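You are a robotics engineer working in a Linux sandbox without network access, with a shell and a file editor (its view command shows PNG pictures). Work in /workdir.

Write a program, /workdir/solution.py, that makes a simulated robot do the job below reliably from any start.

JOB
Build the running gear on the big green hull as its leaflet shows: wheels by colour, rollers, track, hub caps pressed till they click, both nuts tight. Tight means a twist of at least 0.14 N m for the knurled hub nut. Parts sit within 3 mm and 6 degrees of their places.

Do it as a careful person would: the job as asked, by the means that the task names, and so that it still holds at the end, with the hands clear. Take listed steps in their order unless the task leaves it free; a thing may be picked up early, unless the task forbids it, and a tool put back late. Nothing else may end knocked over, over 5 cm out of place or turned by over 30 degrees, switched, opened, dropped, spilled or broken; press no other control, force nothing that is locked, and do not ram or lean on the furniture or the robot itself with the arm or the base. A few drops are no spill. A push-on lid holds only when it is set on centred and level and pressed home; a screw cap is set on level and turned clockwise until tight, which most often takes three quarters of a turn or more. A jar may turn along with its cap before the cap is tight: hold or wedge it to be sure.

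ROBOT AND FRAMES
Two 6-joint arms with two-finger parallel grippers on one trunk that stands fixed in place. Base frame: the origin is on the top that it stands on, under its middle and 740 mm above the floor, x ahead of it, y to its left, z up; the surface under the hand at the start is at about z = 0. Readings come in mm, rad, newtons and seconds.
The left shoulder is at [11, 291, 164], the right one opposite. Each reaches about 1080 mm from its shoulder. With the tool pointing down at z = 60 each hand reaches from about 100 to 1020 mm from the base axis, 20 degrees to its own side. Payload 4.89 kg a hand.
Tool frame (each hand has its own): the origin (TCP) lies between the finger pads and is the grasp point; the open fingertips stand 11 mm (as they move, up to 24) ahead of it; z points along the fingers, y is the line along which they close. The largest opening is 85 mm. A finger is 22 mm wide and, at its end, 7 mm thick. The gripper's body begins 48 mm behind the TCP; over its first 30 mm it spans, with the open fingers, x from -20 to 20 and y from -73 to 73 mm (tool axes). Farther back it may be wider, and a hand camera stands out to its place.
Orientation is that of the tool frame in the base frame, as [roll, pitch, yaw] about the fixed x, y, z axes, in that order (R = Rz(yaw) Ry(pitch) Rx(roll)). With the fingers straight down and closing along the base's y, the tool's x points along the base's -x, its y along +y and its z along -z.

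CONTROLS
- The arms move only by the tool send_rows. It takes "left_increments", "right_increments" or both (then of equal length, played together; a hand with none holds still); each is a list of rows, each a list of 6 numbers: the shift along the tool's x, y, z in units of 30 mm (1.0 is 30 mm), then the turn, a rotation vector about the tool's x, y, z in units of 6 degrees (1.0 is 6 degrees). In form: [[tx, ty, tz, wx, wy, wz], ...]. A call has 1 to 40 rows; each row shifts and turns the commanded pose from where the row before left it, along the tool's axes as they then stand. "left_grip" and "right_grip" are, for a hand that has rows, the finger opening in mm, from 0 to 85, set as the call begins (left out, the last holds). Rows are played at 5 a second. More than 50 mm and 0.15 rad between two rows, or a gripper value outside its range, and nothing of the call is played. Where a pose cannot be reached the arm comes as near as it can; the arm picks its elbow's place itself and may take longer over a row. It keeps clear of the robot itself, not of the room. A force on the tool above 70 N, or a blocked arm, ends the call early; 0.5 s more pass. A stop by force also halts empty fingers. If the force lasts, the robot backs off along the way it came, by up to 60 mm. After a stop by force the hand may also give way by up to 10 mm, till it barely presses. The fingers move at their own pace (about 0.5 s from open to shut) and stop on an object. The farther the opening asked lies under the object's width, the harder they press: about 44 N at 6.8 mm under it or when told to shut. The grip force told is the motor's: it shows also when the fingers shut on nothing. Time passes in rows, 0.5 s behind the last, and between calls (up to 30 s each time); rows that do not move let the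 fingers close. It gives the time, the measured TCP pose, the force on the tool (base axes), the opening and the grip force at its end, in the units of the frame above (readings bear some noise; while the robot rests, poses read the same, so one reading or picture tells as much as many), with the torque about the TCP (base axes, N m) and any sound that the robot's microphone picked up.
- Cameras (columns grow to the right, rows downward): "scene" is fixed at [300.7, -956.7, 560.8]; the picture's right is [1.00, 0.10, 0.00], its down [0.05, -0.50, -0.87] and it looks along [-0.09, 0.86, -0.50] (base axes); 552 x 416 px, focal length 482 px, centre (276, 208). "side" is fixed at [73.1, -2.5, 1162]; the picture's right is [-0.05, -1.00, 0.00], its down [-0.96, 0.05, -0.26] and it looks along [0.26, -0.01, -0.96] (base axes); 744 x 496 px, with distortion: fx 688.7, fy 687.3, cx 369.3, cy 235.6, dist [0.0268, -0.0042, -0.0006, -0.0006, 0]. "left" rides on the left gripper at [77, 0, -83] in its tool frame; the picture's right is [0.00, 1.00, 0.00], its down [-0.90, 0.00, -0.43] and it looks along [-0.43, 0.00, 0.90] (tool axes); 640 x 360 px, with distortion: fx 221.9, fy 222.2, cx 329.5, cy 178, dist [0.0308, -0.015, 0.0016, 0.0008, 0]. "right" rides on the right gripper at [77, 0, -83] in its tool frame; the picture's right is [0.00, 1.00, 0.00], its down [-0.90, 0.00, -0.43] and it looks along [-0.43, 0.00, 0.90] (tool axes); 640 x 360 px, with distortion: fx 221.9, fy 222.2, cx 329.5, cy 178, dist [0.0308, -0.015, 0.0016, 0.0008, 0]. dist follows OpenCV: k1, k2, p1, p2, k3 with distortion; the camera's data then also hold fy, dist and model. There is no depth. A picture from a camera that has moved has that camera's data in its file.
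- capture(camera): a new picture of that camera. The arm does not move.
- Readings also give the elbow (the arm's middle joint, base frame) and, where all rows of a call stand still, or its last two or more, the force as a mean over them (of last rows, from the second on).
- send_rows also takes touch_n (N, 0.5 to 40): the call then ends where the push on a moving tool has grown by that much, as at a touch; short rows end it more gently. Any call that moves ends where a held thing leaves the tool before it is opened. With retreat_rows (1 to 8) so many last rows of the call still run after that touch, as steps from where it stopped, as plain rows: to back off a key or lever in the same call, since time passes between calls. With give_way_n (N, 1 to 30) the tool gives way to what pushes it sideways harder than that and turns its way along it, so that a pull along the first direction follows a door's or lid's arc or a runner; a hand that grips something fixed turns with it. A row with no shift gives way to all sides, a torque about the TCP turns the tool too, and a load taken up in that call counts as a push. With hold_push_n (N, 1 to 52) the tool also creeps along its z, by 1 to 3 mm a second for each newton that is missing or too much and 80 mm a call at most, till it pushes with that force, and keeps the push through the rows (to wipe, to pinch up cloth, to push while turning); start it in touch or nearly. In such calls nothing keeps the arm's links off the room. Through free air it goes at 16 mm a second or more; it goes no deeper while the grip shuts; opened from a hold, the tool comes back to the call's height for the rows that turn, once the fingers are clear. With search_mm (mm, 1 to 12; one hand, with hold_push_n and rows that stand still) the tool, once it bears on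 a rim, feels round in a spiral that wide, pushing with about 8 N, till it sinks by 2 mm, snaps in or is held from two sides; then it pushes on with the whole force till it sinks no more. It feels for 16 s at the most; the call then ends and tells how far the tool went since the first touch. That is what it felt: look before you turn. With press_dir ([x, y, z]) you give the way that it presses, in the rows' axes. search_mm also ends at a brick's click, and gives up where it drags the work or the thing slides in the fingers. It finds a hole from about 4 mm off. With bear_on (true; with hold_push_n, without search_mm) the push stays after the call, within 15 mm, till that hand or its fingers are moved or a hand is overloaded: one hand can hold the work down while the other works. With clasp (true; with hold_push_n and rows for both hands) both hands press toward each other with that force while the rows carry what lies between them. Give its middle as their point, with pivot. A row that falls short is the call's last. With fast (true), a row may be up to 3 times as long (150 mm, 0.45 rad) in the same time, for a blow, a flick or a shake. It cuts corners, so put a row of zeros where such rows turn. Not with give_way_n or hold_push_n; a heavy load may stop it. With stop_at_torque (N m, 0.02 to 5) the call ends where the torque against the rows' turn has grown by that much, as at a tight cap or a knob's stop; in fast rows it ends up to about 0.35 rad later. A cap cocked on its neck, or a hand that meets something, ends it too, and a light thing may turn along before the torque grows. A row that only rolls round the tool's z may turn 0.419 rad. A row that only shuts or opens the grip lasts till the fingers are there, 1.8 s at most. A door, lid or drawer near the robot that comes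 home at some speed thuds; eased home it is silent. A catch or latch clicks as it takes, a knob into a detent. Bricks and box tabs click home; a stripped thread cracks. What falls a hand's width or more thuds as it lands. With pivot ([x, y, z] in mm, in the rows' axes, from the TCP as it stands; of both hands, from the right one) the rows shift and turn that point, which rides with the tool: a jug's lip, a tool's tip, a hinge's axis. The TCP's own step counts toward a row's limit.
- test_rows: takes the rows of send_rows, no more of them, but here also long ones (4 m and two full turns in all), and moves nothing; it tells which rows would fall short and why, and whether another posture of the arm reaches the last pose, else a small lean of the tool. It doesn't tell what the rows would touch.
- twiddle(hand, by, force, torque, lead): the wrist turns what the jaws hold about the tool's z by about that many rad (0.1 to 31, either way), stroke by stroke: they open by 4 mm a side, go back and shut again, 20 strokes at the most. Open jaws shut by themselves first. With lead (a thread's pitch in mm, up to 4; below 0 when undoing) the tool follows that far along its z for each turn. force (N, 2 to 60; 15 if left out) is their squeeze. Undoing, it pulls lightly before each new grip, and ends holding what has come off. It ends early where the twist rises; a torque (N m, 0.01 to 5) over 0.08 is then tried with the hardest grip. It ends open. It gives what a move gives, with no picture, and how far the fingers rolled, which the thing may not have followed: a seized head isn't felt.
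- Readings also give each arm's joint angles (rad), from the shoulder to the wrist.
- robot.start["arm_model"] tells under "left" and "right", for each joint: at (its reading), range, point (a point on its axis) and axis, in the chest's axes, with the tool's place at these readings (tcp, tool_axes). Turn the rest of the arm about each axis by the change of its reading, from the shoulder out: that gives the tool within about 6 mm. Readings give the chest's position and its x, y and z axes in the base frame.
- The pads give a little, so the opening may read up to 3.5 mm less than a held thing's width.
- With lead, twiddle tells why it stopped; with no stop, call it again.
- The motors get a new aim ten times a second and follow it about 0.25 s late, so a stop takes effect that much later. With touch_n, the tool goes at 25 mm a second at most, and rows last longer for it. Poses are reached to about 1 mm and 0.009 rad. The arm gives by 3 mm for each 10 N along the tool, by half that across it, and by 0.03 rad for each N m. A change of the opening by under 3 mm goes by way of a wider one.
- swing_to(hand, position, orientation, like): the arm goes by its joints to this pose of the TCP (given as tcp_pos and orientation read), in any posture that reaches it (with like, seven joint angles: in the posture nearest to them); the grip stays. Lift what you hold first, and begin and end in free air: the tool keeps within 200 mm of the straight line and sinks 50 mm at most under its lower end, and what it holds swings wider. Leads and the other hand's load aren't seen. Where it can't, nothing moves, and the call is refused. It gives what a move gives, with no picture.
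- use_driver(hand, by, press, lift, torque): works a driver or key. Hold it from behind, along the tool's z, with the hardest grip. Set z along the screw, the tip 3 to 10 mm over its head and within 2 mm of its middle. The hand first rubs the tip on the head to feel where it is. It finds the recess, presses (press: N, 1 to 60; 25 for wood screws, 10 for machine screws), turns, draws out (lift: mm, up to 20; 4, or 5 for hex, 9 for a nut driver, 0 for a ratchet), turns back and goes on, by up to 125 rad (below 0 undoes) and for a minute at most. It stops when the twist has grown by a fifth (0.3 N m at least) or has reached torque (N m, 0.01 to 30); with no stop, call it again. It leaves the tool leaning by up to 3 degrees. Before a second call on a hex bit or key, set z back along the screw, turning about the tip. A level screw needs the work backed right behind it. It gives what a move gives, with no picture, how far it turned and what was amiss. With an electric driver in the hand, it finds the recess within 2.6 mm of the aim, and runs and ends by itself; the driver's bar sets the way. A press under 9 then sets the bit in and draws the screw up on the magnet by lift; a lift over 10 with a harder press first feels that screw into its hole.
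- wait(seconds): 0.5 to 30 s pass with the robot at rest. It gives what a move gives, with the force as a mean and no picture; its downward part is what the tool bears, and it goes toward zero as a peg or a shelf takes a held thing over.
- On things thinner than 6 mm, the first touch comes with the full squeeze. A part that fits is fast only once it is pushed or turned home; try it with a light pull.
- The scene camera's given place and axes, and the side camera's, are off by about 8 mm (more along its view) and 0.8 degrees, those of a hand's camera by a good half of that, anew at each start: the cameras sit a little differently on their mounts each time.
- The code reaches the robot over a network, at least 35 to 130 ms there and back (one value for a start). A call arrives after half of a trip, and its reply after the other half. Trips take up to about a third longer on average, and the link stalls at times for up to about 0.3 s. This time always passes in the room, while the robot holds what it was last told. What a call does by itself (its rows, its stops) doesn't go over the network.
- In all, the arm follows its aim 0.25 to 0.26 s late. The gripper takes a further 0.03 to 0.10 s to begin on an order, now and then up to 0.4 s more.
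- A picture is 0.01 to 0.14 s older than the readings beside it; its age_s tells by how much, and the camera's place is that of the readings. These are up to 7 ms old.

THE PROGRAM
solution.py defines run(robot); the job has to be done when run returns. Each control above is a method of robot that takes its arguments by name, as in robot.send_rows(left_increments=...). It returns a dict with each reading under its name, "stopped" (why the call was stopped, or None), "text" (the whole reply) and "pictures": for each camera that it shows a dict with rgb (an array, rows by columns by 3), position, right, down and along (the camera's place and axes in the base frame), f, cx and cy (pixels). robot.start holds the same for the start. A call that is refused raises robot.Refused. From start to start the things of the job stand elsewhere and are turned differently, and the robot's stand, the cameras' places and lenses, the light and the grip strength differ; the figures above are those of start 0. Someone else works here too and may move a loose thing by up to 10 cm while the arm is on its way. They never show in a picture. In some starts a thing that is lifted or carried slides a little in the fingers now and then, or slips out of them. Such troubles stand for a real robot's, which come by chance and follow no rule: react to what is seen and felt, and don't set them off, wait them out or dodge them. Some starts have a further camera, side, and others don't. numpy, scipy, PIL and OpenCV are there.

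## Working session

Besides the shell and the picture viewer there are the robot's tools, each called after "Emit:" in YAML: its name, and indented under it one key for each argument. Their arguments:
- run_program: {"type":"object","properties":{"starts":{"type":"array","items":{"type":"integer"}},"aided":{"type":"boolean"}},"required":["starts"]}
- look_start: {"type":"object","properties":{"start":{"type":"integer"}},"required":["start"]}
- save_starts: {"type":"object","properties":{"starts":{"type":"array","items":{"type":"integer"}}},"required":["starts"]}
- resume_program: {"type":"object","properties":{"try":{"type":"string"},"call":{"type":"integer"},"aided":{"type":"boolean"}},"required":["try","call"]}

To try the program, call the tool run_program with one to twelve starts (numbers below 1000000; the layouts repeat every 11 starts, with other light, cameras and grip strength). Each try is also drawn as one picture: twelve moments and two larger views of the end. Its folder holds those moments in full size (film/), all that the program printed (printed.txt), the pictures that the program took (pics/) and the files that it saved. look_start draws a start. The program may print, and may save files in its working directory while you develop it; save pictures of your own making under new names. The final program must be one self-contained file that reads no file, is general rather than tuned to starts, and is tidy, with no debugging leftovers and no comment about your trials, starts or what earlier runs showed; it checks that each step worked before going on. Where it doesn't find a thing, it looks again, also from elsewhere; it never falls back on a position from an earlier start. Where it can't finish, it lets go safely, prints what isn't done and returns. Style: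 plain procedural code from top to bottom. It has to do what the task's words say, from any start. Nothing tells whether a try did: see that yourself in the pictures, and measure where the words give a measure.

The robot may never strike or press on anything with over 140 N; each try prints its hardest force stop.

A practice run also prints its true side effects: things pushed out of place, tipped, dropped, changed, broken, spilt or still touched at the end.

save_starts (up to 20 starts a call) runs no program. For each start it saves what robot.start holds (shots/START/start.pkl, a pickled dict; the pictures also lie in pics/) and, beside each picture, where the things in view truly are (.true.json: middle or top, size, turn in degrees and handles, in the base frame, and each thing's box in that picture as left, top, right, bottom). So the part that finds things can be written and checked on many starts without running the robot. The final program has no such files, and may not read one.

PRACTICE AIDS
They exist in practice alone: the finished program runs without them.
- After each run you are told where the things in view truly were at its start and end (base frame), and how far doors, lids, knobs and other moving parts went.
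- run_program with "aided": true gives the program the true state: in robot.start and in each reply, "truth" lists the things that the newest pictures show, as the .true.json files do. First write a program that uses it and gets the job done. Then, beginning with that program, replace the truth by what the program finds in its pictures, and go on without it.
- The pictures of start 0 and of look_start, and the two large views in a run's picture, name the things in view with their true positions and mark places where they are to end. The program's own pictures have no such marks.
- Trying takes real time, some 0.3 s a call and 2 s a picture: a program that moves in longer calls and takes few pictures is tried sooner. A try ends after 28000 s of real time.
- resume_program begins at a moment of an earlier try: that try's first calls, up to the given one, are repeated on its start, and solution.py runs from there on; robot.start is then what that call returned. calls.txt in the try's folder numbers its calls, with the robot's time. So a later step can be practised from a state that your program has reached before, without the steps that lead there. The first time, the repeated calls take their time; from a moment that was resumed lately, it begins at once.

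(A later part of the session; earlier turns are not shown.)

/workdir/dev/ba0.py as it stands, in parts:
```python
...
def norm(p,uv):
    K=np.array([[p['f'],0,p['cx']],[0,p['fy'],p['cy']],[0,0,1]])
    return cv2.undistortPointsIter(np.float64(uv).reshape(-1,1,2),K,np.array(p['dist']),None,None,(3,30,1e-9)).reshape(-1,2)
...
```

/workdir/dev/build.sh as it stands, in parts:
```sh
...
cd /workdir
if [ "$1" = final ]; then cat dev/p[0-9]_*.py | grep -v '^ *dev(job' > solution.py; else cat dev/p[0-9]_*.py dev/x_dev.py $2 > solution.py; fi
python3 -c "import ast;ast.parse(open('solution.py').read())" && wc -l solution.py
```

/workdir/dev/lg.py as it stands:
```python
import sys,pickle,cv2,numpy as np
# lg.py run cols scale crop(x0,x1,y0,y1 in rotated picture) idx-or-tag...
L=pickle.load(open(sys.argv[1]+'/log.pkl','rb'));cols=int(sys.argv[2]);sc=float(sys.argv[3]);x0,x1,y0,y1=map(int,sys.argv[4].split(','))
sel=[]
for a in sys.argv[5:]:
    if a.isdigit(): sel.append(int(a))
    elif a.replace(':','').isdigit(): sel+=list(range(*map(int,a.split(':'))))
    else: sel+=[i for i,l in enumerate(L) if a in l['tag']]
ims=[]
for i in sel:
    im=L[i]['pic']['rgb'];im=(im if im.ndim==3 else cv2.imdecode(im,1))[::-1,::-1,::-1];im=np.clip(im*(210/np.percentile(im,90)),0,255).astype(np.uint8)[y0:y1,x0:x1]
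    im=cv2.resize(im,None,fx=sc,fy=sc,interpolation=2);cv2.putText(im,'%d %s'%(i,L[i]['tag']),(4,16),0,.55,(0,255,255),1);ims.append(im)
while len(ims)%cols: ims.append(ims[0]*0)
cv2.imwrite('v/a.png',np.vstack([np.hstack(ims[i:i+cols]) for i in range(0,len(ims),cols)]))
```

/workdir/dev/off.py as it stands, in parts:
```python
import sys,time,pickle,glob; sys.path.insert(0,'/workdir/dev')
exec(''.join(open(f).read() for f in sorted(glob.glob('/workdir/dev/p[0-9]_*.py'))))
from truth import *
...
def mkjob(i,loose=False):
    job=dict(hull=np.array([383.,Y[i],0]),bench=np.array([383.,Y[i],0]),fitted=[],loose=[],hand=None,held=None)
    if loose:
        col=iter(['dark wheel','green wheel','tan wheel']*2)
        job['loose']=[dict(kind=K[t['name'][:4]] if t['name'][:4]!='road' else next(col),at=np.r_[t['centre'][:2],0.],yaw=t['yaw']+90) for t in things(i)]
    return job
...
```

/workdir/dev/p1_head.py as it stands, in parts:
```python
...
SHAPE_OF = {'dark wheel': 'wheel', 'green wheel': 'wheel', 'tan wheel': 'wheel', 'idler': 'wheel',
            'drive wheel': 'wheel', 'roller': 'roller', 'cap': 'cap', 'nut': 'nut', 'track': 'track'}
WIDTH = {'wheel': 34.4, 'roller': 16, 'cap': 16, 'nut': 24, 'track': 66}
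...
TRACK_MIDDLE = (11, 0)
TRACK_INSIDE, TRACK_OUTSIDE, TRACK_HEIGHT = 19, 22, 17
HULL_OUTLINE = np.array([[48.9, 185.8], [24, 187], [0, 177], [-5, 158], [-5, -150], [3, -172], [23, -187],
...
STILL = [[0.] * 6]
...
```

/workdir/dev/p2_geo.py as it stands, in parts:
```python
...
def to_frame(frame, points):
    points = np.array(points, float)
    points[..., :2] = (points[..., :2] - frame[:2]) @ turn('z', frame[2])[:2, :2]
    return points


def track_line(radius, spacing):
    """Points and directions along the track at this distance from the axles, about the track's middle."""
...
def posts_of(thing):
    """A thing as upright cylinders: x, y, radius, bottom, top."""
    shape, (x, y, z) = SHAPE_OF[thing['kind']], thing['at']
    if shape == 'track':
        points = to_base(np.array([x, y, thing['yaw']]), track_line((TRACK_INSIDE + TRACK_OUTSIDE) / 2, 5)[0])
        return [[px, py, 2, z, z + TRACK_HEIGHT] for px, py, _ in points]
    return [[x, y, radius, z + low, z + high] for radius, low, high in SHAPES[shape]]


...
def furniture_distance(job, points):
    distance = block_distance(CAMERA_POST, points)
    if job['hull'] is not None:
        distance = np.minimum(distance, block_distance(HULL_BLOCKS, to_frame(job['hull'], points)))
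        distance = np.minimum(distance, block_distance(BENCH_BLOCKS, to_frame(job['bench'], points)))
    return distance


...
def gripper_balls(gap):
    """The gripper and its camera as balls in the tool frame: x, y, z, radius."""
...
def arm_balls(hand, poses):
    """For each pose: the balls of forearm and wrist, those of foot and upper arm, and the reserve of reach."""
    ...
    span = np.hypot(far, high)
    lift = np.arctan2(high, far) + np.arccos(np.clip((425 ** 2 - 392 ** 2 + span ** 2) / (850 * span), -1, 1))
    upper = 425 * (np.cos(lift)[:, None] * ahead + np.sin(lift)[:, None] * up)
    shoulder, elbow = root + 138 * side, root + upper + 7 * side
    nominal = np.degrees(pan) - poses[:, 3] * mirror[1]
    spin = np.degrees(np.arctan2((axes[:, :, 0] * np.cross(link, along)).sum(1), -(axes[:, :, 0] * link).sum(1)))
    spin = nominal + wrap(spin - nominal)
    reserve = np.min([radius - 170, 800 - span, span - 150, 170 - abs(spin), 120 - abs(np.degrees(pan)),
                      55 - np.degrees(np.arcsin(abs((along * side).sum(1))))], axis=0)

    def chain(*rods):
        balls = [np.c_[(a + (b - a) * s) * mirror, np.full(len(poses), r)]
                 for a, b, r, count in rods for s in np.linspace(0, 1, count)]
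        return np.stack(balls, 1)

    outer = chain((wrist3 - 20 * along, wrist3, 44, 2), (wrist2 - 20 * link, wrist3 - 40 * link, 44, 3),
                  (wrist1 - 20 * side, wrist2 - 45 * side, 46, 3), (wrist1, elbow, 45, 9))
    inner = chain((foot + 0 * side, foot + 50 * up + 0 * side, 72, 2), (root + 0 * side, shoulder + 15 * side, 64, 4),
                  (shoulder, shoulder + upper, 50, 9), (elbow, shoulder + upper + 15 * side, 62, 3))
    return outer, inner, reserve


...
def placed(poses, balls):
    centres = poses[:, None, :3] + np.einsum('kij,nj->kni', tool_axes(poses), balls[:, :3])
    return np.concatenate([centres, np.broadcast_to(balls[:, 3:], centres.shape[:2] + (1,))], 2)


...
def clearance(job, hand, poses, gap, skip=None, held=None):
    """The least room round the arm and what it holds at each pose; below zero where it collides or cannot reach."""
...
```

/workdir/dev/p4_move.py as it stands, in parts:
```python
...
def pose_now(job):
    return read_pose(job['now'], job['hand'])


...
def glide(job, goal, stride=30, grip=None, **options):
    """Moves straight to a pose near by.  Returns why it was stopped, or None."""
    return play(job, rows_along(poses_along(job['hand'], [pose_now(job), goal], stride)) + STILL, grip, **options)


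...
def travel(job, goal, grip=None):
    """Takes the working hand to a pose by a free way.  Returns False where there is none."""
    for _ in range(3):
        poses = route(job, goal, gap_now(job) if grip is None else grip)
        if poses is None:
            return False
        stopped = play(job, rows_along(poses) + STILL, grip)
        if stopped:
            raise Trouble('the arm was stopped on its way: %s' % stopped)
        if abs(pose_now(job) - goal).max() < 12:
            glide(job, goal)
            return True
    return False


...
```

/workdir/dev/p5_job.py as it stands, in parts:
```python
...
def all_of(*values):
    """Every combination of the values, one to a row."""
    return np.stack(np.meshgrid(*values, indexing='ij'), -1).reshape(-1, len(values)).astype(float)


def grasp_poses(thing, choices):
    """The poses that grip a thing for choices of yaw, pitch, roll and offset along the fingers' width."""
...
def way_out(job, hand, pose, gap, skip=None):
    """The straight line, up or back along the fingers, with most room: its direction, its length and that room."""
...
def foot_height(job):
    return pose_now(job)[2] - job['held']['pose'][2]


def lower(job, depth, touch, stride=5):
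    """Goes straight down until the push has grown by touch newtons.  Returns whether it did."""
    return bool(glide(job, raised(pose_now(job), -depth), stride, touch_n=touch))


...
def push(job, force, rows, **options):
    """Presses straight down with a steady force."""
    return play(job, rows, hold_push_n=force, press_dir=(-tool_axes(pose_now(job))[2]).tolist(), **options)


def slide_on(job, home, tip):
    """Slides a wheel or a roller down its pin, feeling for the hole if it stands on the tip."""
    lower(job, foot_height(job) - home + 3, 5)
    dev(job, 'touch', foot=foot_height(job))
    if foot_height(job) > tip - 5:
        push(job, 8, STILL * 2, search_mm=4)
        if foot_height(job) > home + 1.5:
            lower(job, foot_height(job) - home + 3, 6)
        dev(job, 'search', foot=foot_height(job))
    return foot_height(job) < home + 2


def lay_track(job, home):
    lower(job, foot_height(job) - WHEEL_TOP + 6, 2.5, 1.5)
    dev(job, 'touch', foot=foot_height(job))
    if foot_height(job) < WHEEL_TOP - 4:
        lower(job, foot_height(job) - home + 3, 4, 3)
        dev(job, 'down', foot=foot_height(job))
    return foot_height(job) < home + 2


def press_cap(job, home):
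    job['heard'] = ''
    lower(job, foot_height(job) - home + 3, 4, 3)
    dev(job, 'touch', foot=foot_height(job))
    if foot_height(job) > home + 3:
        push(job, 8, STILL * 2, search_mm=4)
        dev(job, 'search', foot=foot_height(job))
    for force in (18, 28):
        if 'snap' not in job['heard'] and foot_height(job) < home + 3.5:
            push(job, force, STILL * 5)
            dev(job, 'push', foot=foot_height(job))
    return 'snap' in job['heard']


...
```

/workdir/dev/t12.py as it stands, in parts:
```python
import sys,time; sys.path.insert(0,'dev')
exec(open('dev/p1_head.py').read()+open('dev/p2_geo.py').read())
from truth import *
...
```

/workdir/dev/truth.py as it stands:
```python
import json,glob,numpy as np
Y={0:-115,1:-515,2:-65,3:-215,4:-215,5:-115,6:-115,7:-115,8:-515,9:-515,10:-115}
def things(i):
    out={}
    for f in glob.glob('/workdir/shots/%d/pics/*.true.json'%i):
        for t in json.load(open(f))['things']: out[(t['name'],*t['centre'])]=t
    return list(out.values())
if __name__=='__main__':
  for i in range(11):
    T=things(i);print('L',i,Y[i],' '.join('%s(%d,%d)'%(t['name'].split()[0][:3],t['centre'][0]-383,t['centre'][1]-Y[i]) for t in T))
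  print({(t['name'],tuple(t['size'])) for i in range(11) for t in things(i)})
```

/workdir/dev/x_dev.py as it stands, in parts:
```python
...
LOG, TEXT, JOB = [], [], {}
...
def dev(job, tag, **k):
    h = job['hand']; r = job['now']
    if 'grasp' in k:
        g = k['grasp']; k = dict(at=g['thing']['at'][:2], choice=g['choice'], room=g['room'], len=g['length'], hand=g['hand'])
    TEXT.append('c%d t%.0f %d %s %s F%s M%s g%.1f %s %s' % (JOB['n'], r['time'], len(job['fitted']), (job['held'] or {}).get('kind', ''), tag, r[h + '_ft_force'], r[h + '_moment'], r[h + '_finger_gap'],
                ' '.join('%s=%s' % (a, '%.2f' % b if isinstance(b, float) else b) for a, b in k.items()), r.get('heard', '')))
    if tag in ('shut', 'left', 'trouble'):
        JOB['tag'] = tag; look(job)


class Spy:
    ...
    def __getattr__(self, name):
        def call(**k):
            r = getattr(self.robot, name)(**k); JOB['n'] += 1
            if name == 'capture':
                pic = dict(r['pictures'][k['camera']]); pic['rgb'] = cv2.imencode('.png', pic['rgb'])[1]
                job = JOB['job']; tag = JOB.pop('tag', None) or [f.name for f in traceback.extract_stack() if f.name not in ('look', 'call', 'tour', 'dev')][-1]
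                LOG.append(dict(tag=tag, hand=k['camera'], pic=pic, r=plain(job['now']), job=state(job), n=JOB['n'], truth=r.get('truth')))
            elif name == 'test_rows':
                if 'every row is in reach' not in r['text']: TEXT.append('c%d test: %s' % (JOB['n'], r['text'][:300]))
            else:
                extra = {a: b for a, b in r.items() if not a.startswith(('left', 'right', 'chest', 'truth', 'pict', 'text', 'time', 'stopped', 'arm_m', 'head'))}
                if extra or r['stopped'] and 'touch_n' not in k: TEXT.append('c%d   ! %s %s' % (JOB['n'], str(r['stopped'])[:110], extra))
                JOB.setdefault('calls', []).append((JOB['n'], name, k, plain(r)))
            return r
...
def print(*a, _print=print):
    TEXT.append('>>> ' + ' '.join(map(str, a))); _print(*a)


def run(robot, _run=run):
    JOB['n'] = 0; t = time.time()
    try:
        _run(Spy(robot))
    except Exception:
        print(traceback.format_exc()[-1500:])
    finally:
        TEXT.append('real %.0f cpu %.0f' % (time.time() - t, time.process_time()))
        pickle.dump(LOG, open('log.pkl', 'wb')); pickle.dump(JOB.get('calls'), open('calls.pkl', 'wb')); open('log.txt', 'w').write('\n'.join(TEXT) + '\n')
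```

View /workdir/runs/010_start3/film.png

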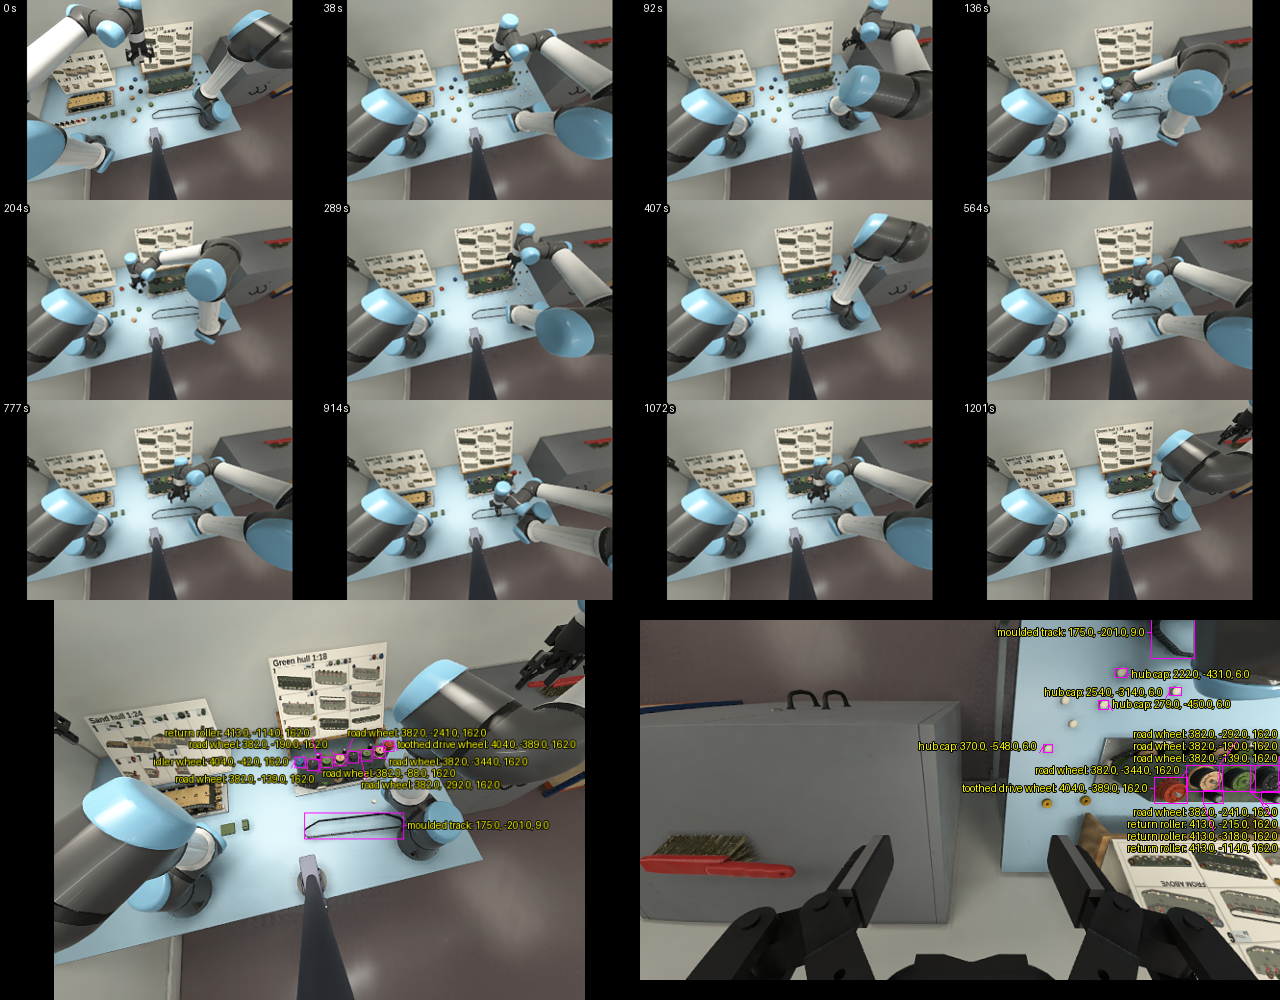

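View /workdir/v/a.png

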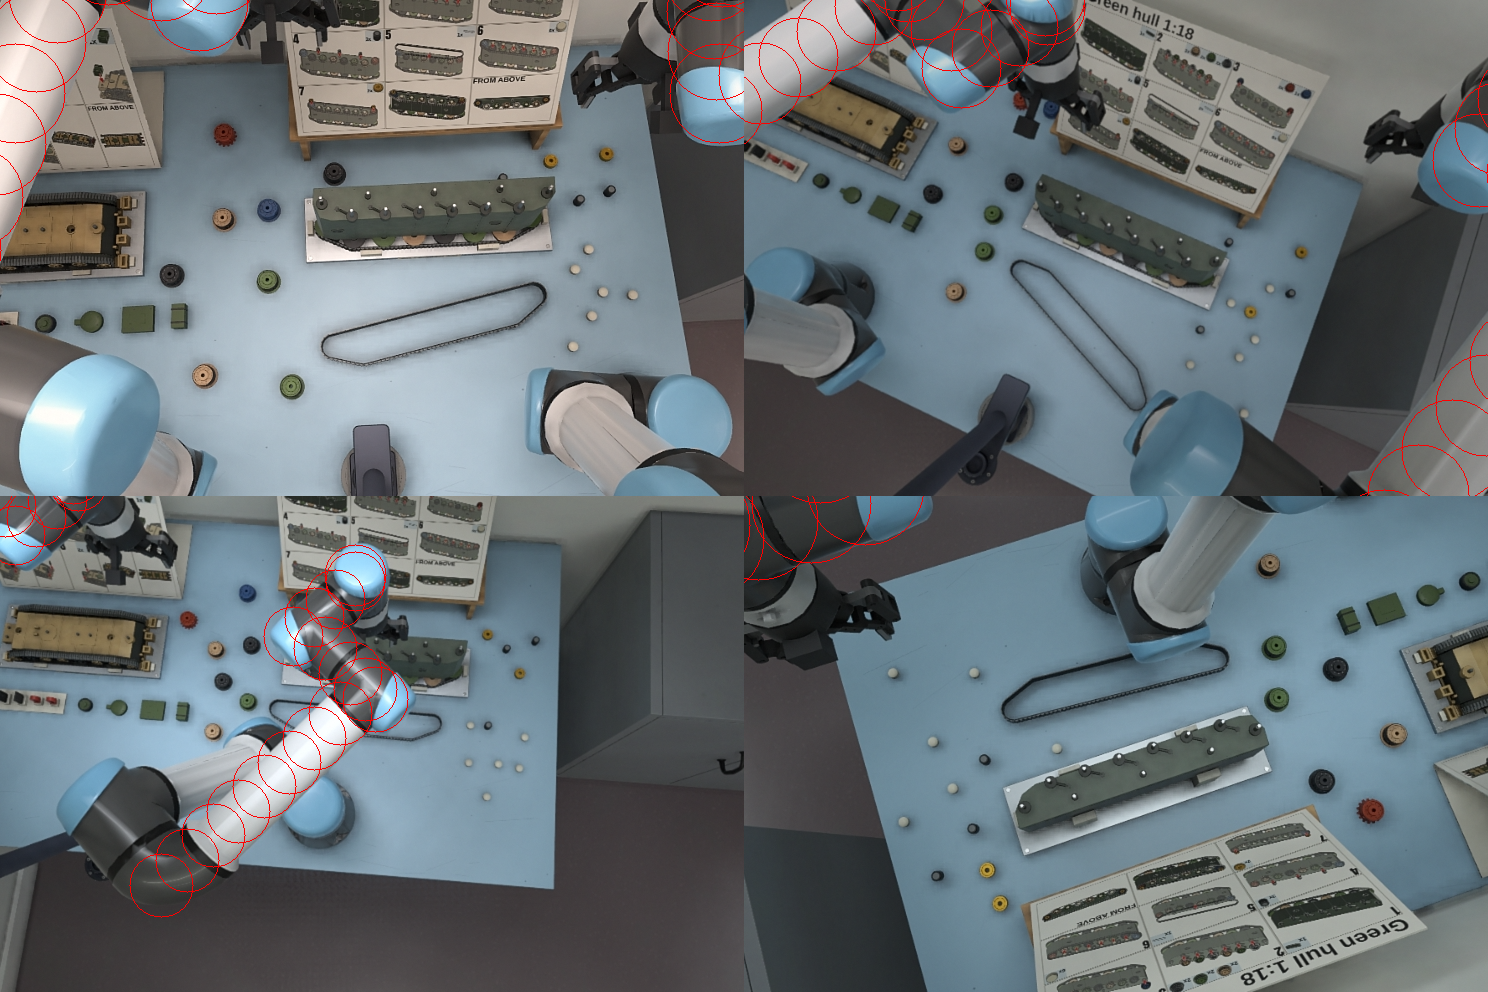

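```bash
cd /workdir && python3 dev/lg.py runs/005_start3 1 3 100,560,0,360 leaf
```

```text
(no output)
```

View /workdir/v/a.png

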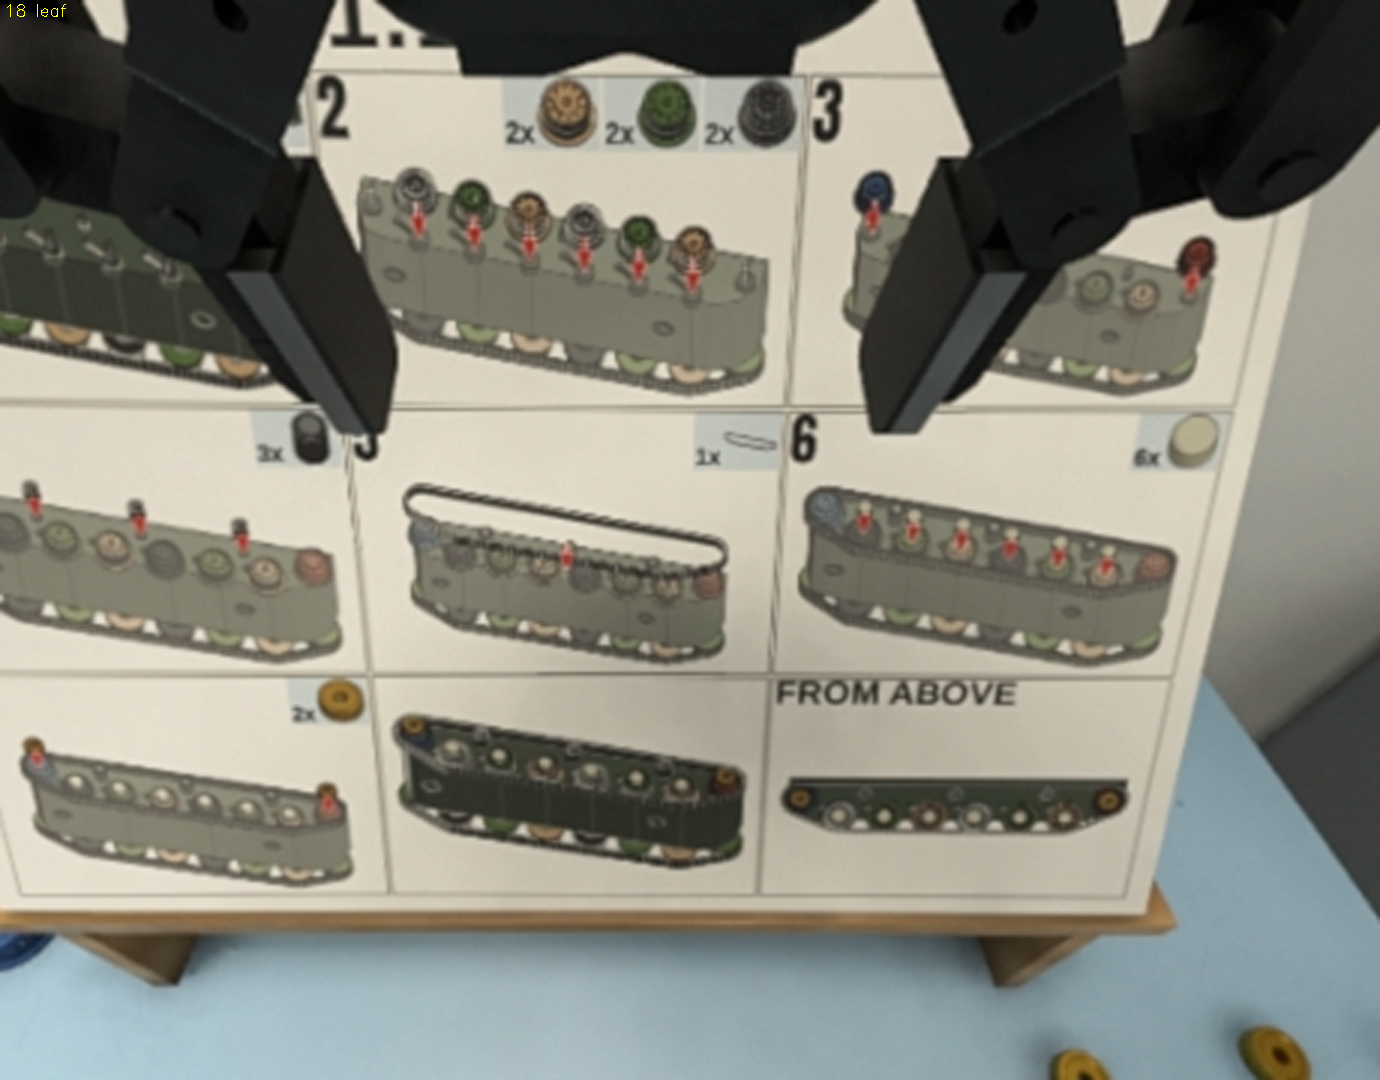

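```bash
cd /workdir && cat > dev/ed.py <<'E'
def sub(f,a,b):
    f='/workdir/dev/'+f;s=open(f).read();assert s.count(a)==1,(f,s.count(a),a);open(f,'w').write(s.replace(a,b))
def cut(f,start,end,new):
    f='/workdir/dev/'+f;s=open(f).read();i=s.index(start);j=s.index(end,i) if end else len(s);open(f,'w').write(s[:i]+new+s[j:])
H,G,V,MV,J,X='p1_head.py','p2_geo.py','p3_vis.py','p4_move.py','p5_job.py','x_dev.py'
E
python3 - <<'E'
exec(open('/workdir/dev/ed.py').read())
sub(H,"= 19, 22, 17","= 18.7, 20.5, 16.7")
sub(G,"""(wrist3 - 20 * along, wrist3, 44, 2), (wrist2 - 20 * link, wrist3 - 40 * link, 44, 3),
                  (wrist1 - 20 * side, wrist2 - 45 * side, 46, 3)""","""(wrist3 - 28 * along, wrist3, 46, 2), (wrist2 - 28 * link, wrist3 - 40 * link, 46, 3),
                  (wrist1 - 32 * side, wrist2 - 45 * side, 51, 3)""")
sub(G,"track_line((TRACK_INSIDE + TRACK_OUTSIDE) / 2, 5)","track_line(TRACK_OUTSIDE, 5)")
cut(J,"def slide_on","def lay_track",'''def slide_on(job, home, tip):
    """Slides a wheel or a roller down its pin, feeling for the hole if it stands on the tip."""
    lower(job, foot_height(job) - home + 3, 9)
    dev(job, 'touch', foot=foot_height(job))
    if foot_height(job) > home + 2:
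        push(job, 9, STILL * 8)
        dev(job, 'push', foot=foot_height(job))
    if foot_height(job) > tip - 4:
        push(job, 8, STILL * 2, search_mm=4)
        dev(job, 'search', foot=foot_height(job))
    if home + 2 < foot_height(job) < tip - 4:
        lower(job, foot_height(job) - home + 3, 9)
        dev(job, 'down', foot=foot_height(job))
    return foot_height(job) < home + 2


''')
sub(J,"""    if foot_height(job) > home + 3:
        push(job, 8, STILL * 2, search_mm=4)
""","""    if foot_height(job) > home + 3:
        push(job, 8, STILL * 6)
        dev(job, 'push', foot=foot_height(job))
    if foot_height(job) > home + 3:
        push(job, 8, STILL * 2, search_mm=4)
""")
sub(MV,"""        if abs(pose_now(job) - goal).max() < 12:
            glide(job, goal)
            return True
""","""        if 3 < abs(pose_now(job) - goal).max() < 12:
            glide(job, goal)
        if abs(pose_now(job) - goal).max() < 12:
            return True
""")
sub(X,"    if tag in ('shut', 'left', 'trouble'):","    JOB['bad'] = JOB.get('bad', 0) + (tag == 'trouble')\n    if JOB['bad'] > 6 or r['time'] > JOB['t0'] + 1300: raise RuntimeError('dev abort')\n    if tag in ('shut', 'left', 'trouble'):")
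sub(X,"JOB['n'] = 0; t = time.time()","JOB.clear(); LOG.clear(); TEXT.clear(); JOB.update(n=0, t0=robot.start['time'], real={}); t = time.time()")
sub(X,"r = getattr(self.robot, name)(**k); JOB['n'] += 1","t = time.time(); r = getattr(self.robot, name)(**k); JOB['n'] += 1; JOB['real'][name] = JOB['real'].get(name, 0) + round(time.time() - t, 1)")
sub(X,"'real %.0f cpu %.0f' % (time.time() - t, time.process_time())","'real %.0f cpu %.0f %s' % (time.time() - t, time.process_time(), {a: round(b) for a, b in JOB['real'].items()})")
sub(X,"if extra or r['stopped'] and 'touch_n' not in k:","if [e for e in extra if 'went since' not in e] or r['stopped'] and 'as was asked' not in r['stopped']:")
E
cat > dev/t22.py <<'E'
exec(open('dev/off.py').read())
from multiprocessing import Pool
def one(a):
    i,p=a;job=mkjob(i,1);th=min(job['loose'],key=lambda t:np.linalg.norm(t['at'][:2]-[383,Y[i]]-p));shape=SHAPE_OF[th['kind']];out='%d %s %s'%(i,shape,p)
    job['loose']=[th]
    for hand in ('right','left'):
        ch=all_of(np.arange(-180,250,10.)*(1 if hand=='right' else -1),np.arange(-60,71,10.),np.arange(-40,41,10.),[0]);q=grasp_poses(th,ch);gap=WIDTH[shape]+10
        c=np.concatenate([clearance(job,hand,p,gap,th) for p in np.array_split(q,30)]);res=[]
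        for k in np.argsort(-c)[:150]:
            if c[k]<0: break
            d,l,r=way_out(job,hand,q[k],gap,th);res.append((round(float(r),1),round(float(c[k]),1),ch[k,:3].astype(int).tolist()))
        out+='\n   %s %s\n      %s'%(hand,sorted(res,reverse=True)[:5],res[:4])
    return out
if __name__=='__main__':
    print('\n'.join(Pool(2).map(one,[(0,(124,157)),(0,(97,-138)),(7,(131,164)),(4,(133,-164)),(10,(127,-172))])))
E
time OMP_NUM_THREADS=1 python3 dev/t22.py; dev/build.sh dev
```

```text
0 wheel (124, 157)
   right [(10.7, 10.7, [10, -20, -40]), (9.6, 9.6, [190, 20, 40]), (8.5, 8.5, [200, 0, 40]), (6.3, 7.6, [190, 30, 40]), (6.3, 7.6, [10, -30, -40])]
      [(10.7, 10.7, [10, -20, -40]), (9.6, 9.6, [190, 20, 40]), (3.1, 9.3, [0, -30, -40]), (4.7, 8.9, [0, -30, -30])]
   left [(10.7, 10.7, [10, -20, -40]), (9.6, 9.6, [-170, 20, 40]), (8.5, 8.5, [-160, 0, 40]), (6.3, 7.6, [10, -30, -40]), (6.3, 7.6, [-170, 30, 40])]
      [(10.7, 10.7, [10, -20, -40]), (9.6, 9.6, [-170, 20, 40]), (3.1, 9.3, [0, -30, -40]), (4.7, 8.9, [0, -30, -30])]
0 roller (97, -138)
   right [(7.9, 7.9, [0, -10, 40]), (3.4, 3.4, [10, -20, 40]), (0.7, 0.7, [0, -20, 40]), (0.4, 0.4, [20, -20, 30]), (-13.2, 1.3, [140, -50, -30])]
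      [(7.9, 7.9, [0, -10, 40]), (3.4, 3.4, [10, -20, 40]), (-13.7, 1.3, [-40, 50, 30]), (-13.2, 1.3, [140, -50, -30])]
   left []
      []
7 wheel (131, 164)
   right [(10.7, 10.7, [190, 10, 40]), (9.7, 9.7, [200, 10, 40]), (9.0, 9.0, [190, 20, 40]), (6.1, 6.1, [10, -20, -40]), (5.8, 5.8, [200, 20, 40])]
      [(10.7, 10.7, [190, 10, 40]), (9.7, 9.7, [200, 10, 40]), (9.0, 9.0, [190, 20, 40]), (5.1, 7.8, [190, 30, 40])]
   left [(10.7, 10.7, [-170, 10, 40]), (9.7, 9.7, [-160, 10, 40]), (9.0, 9.0, [-170, 20, 40]), (6.1, 6.1, [10, -20, -40]), (5.8, 5.8, [-160, 20, 40])]
      [(10.7, 10.7, [-170, 10, 40]), (9.7, 9.7, [-160, 10, 40]), (9.0, 9.0, [-170, 20, 40]), (5.1, 7.8, [10, -30, -40])]
4 roller (133, -164)
   right [(9.1, 9.1, [0, -30, 30]), (7.8, 7.8, [0, -30, 40]), (7.8, 7.8, [-180, 30, -40]), (7.1, 7.1, [10, -30, 20]), (6.5, 10.1, [-10, -30, 40])]
      [(6.5, 10.1, [-10, -30, 40]), (9.1, 9.1, [0, -30, 30]), (7.8, 7.8, [0, -30, 40]), (7.8, 7.8, [-180, 30, -40])]
   left []
      []
10 roller (127, -172)
   right [(12.5, 12.5, [-10, -20, 40]), (10.1, 10.1, [-180, 20, -40]), (8.9, 8.9, [-10, -10, 40]), (8.4, 8.4, [-20, 0, 40]), (8.0, 8.0, [-180, 10, -40])]
      [(12.5, 12.5, [-10, -20, 40]), (5.7, 11.9, [-10, -30, 40]), (3.4, 11.2, [0, -30, 30]), (10.1, 10.1, [-180, 20, -40])]
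   left [(5.8, 5.8, [-190, 30, -30]), (5.0, 5.0, [-10, -30, 30]), (2.8, 2.8, [10, -20, 10]), (-21.1, 0.4, [110, 20, 0]), (-21.1, 0.4, [-70, -20, 0])]
      [(-99.0, 9.7, [10, -30, 20]), (-99.0, 8.1, [-190, 20, -30]), (-99.0, 6.7, [-10, -20, 30]), (5.8, 5.8, [-190, 30, -30])]
1454 solution.py
real	0m15.059s
user	0m22.221s
sys	0m2.508s
```

```bash
cd /workdir && python3 - <<'E'
exec(open('/workdir/dev/ed.py').read())
sub(G,"55 - np.degrees(np.arcsin","72 - np.degrees(np.arcsin")
E
cat > dev/t22.py <<'E'
exec(open('dev/off.py').read())
from multiprocessing import Pool
def why(job,hand,p,gap):
    o,inn,res=arm_balls(hand,p[None]);g=placed(p[None],gripper_balls(gap))[0];b=gripper_balls(gap)
    d=furniture_distance(job,g[:,:3])-g[:,3];do=furniture_distance(job,o[0,:,:3])-o[0,:,3];k=d.argmin()
    return 'res %.0f grip %.0f ball %s at %s | arm %.0f (%d) table %.0f'%(res[0],d[k],b[k],to_frame(job['hull'],g[k,:3]).round(),do.min(),do.argmin(),(g[b[:,3]>=8,2]-b[b[:,3]>=8,3]).min())
def one(a):
    i,p=a;job=mkjob(i,1);th=min(job['loose'],key=lambda t:np.linalg.norm(t['at'][:2]-[383,Y[i]]-p));shape=SHAPE_OF[th['kind']];out='%d %s %s'%(i,shape,p)
    for hand in ('right','left'):
        ch=all_of(np.arange(-180,250,5.)*(1 if hand=='right' else -1),np.arange(-60,86,5.),[0],[0]);q=grasp_poses(th,ch);gap=WIDTH[shape]+10
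        c=np.concatenate([clearance(job,hand,p,gap,th) for p in np.array_split(q,30)]);res=[]
        for k in np.argsort(-c)[:60]:
            d,l,r=way_out(job,hand,q[k],gap,th);res.append((round(float(r),1),round(float(c[k]),1),ch[k,:2].astype(int).tolist()))
        out+='\n   %s %s\n      %s'%(hand,sorted(res,reverse=True)[:4],res[:3])
        k=np.argmin(abs(ch[:,0]-90*np.sign(p[1]))+abs(ch[:,1]-75));out+='\n      '+why(job,hand,q[k],gap)
    return out
if __name__=='__main__':
    print('\n'.join(Pool(2).map(one,[(0,(124,157)),(0,(97,-138)),(7,(131,164)),(4,(133,-164)),(10,(127,-172))])))
E
time OMP_NUM_THREADS=1 python3 dev/t22.py
```

```text
0 wheel (124, 157)
   right [(-1.4, -1.4, [-30, -15]), (-3.5, -3.2, [-25, -15]), (-3.7, -2.3, [-35, -20]), (-3.8, -3.8, [-30, -20])]
      [(-1.4, -1.4, [-30, -15]), (-23.0, -2.0, [85, -25]), (-23.0, -2.0, [-95, 25])]
      res 4 grip -12 ball [ -9.   -47.2  -27.98   8.  ] at [171. 202.  21.] | arm 11 (9) table -9
   left [(-1.4, -1.4, [-30, -15]), (-3.5, -3.2, [-25, -15]), (-3.7, -2.3, [-35, -20]), (-3.8, -3.8, [-30, -20])]
      [(-1.4, -1.4, [-30, -15]), (-23.0, -2.0, [85, -25]), (-23.0, -2.0, [-95, 25])]
      res -3 grip -12 ball [ -9.   -47.2  -27.98   8.  ] at [171. 202.  21.] | arm -36 (5) table -9
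0 roller (97, -138)
   right [(-6.0, -6.0, [-90, 70]), (-8.2, -8.2, [-90, 65]), (-10.6, -8.5, [50, 15]), (-10.6, -8.5, [-50, 15])]
      [(-14.4, 0.4, [-65, 65]), (-14.4, 0.1, [-65, 70]), (-14.1, -1.8, [-70, 60])]
      res 15 grip -6 ball [ -9.   -46.   -39.93   8.  ] at [  51. -196.   25.] | arm -4 (5) table -9
   left [(-9.2, -8.7, [55, 10]), (-9.2, -8.7, [-55, 10]), (-9.7, -9.7, [50, 10]), (-9.7, -9.7, [-50, 10])]
      [(-11.8, -5.1, [-55, 15]), (-11.8, -5.1, [55, 15]), (-16.8, -6.2, [60, 20])]
      res -176 grip -6 ball [ -9.   -46.   -39.93   8.  ] at [  51. -196.   25.] | arm -20 (13) table -9
7 wheel (131, 164)
   right [(-1.9, -1.9, [-20, -20]), (-2.1, -2.1, [-25, -20]), (-2.2, -2.2, [120, 70]), (-11.8, -2.0, [-135, 25])]
      [(-18.8, -0.3, [75, -30]), (-18.8, -0.3, [-105, 30]), (-1.9, -1.9, [-20, -20])]
      res -6 grip -14 ball [  9.   -47.2  -27.98   8.  ] at [178. 204.  39.] | arm 7 (10) table -9
   left [(-1.9, -1.9, [-20, -20]), (-2.1, -2.1, [-25, -20]), (-11.8, -2.0, [-135, 25]), (-12.9, -2.0, [-125, 25])]
      [(-18.8, -0.3, [75, -30]), (-18.8, -0.3, [-105, 30]), (-17.8, -0.3, [-105, 35])]
      res -3 grip -14 ball [  9.   -47.2  -27.98   8.  ] at [178. 204.  39.] | arm -31 (5) table -9
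4 roller (133, -164)
   right [(-0.4, -0.4, [25, -20]), (-2.0, -2.0, [-120, 65]), (-2.8, -2.8, [-120, 70]), (-3.1, -3.0, [35, -25])]
      [(-18.7, 1.9, [-70, -25]), (-15.2, 1.9, [-60, -25]), (-18.7, 1.9, [115, 25])]
      res 24 grip -13 ball [  9.    38.   -25.99   8.  ] at [ 171. -203.   38.] | arm -12 (5) table -9
   left [(-7.8, -7.8, [-215, 25]), (-9.6, -3.5, [-220, 25]), (-10.7, -10.7, [-220, 30]), (-11.5, -11.5, [-210, 25])]
      [(-14.2, 0.5, [-55, -20]), (-15.2, -0.1, [-60, -25]), (-18.5, -0.2, [-60, -20])]
      res -307 grip -13 ball [  9.    38.   -25.99   8.  ] at [ 171. -203.   38.] | arm -20 (13) table -9
10 roller (127, -172)
   right [(4.0, 4.0, [-115, 65]), (1.9, 1.9, [-110, 70]), (1.5, 1.5, [-115, 70]), (1.5, 1.5, [-115, 60])]
      [(4.0, 4.0, [-115, 65]), (1.9, 1.9, [-110, 70]), (-22.0, 1.7, [100, 25])]
      res 16 grip -8 ball [  9.    38.   -25.99   8.  ] at [ 165. -211.   38.] | arm -35 (5) table -9
   left [(-0.5, -0.5, [30, -20]), (-0.8, -0.8, [30, -15]), (-0.8, -0.8, [25, -15]), (-0.8, -0.8, [20, -15])]
      [(-22.0, 0.5, [100, 20]), (-22.0, 0.5, [-80, -20]), (-21.4, 0.5, [-75, -20])]
      res -219 grip -8 ball [  9.    38.   -25.99   8.  ] at [ 165. -211.   38.] | arm -20 (13) table -9
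real	0m18.516s
user	0m29.988s
sys	0m1.199s
```

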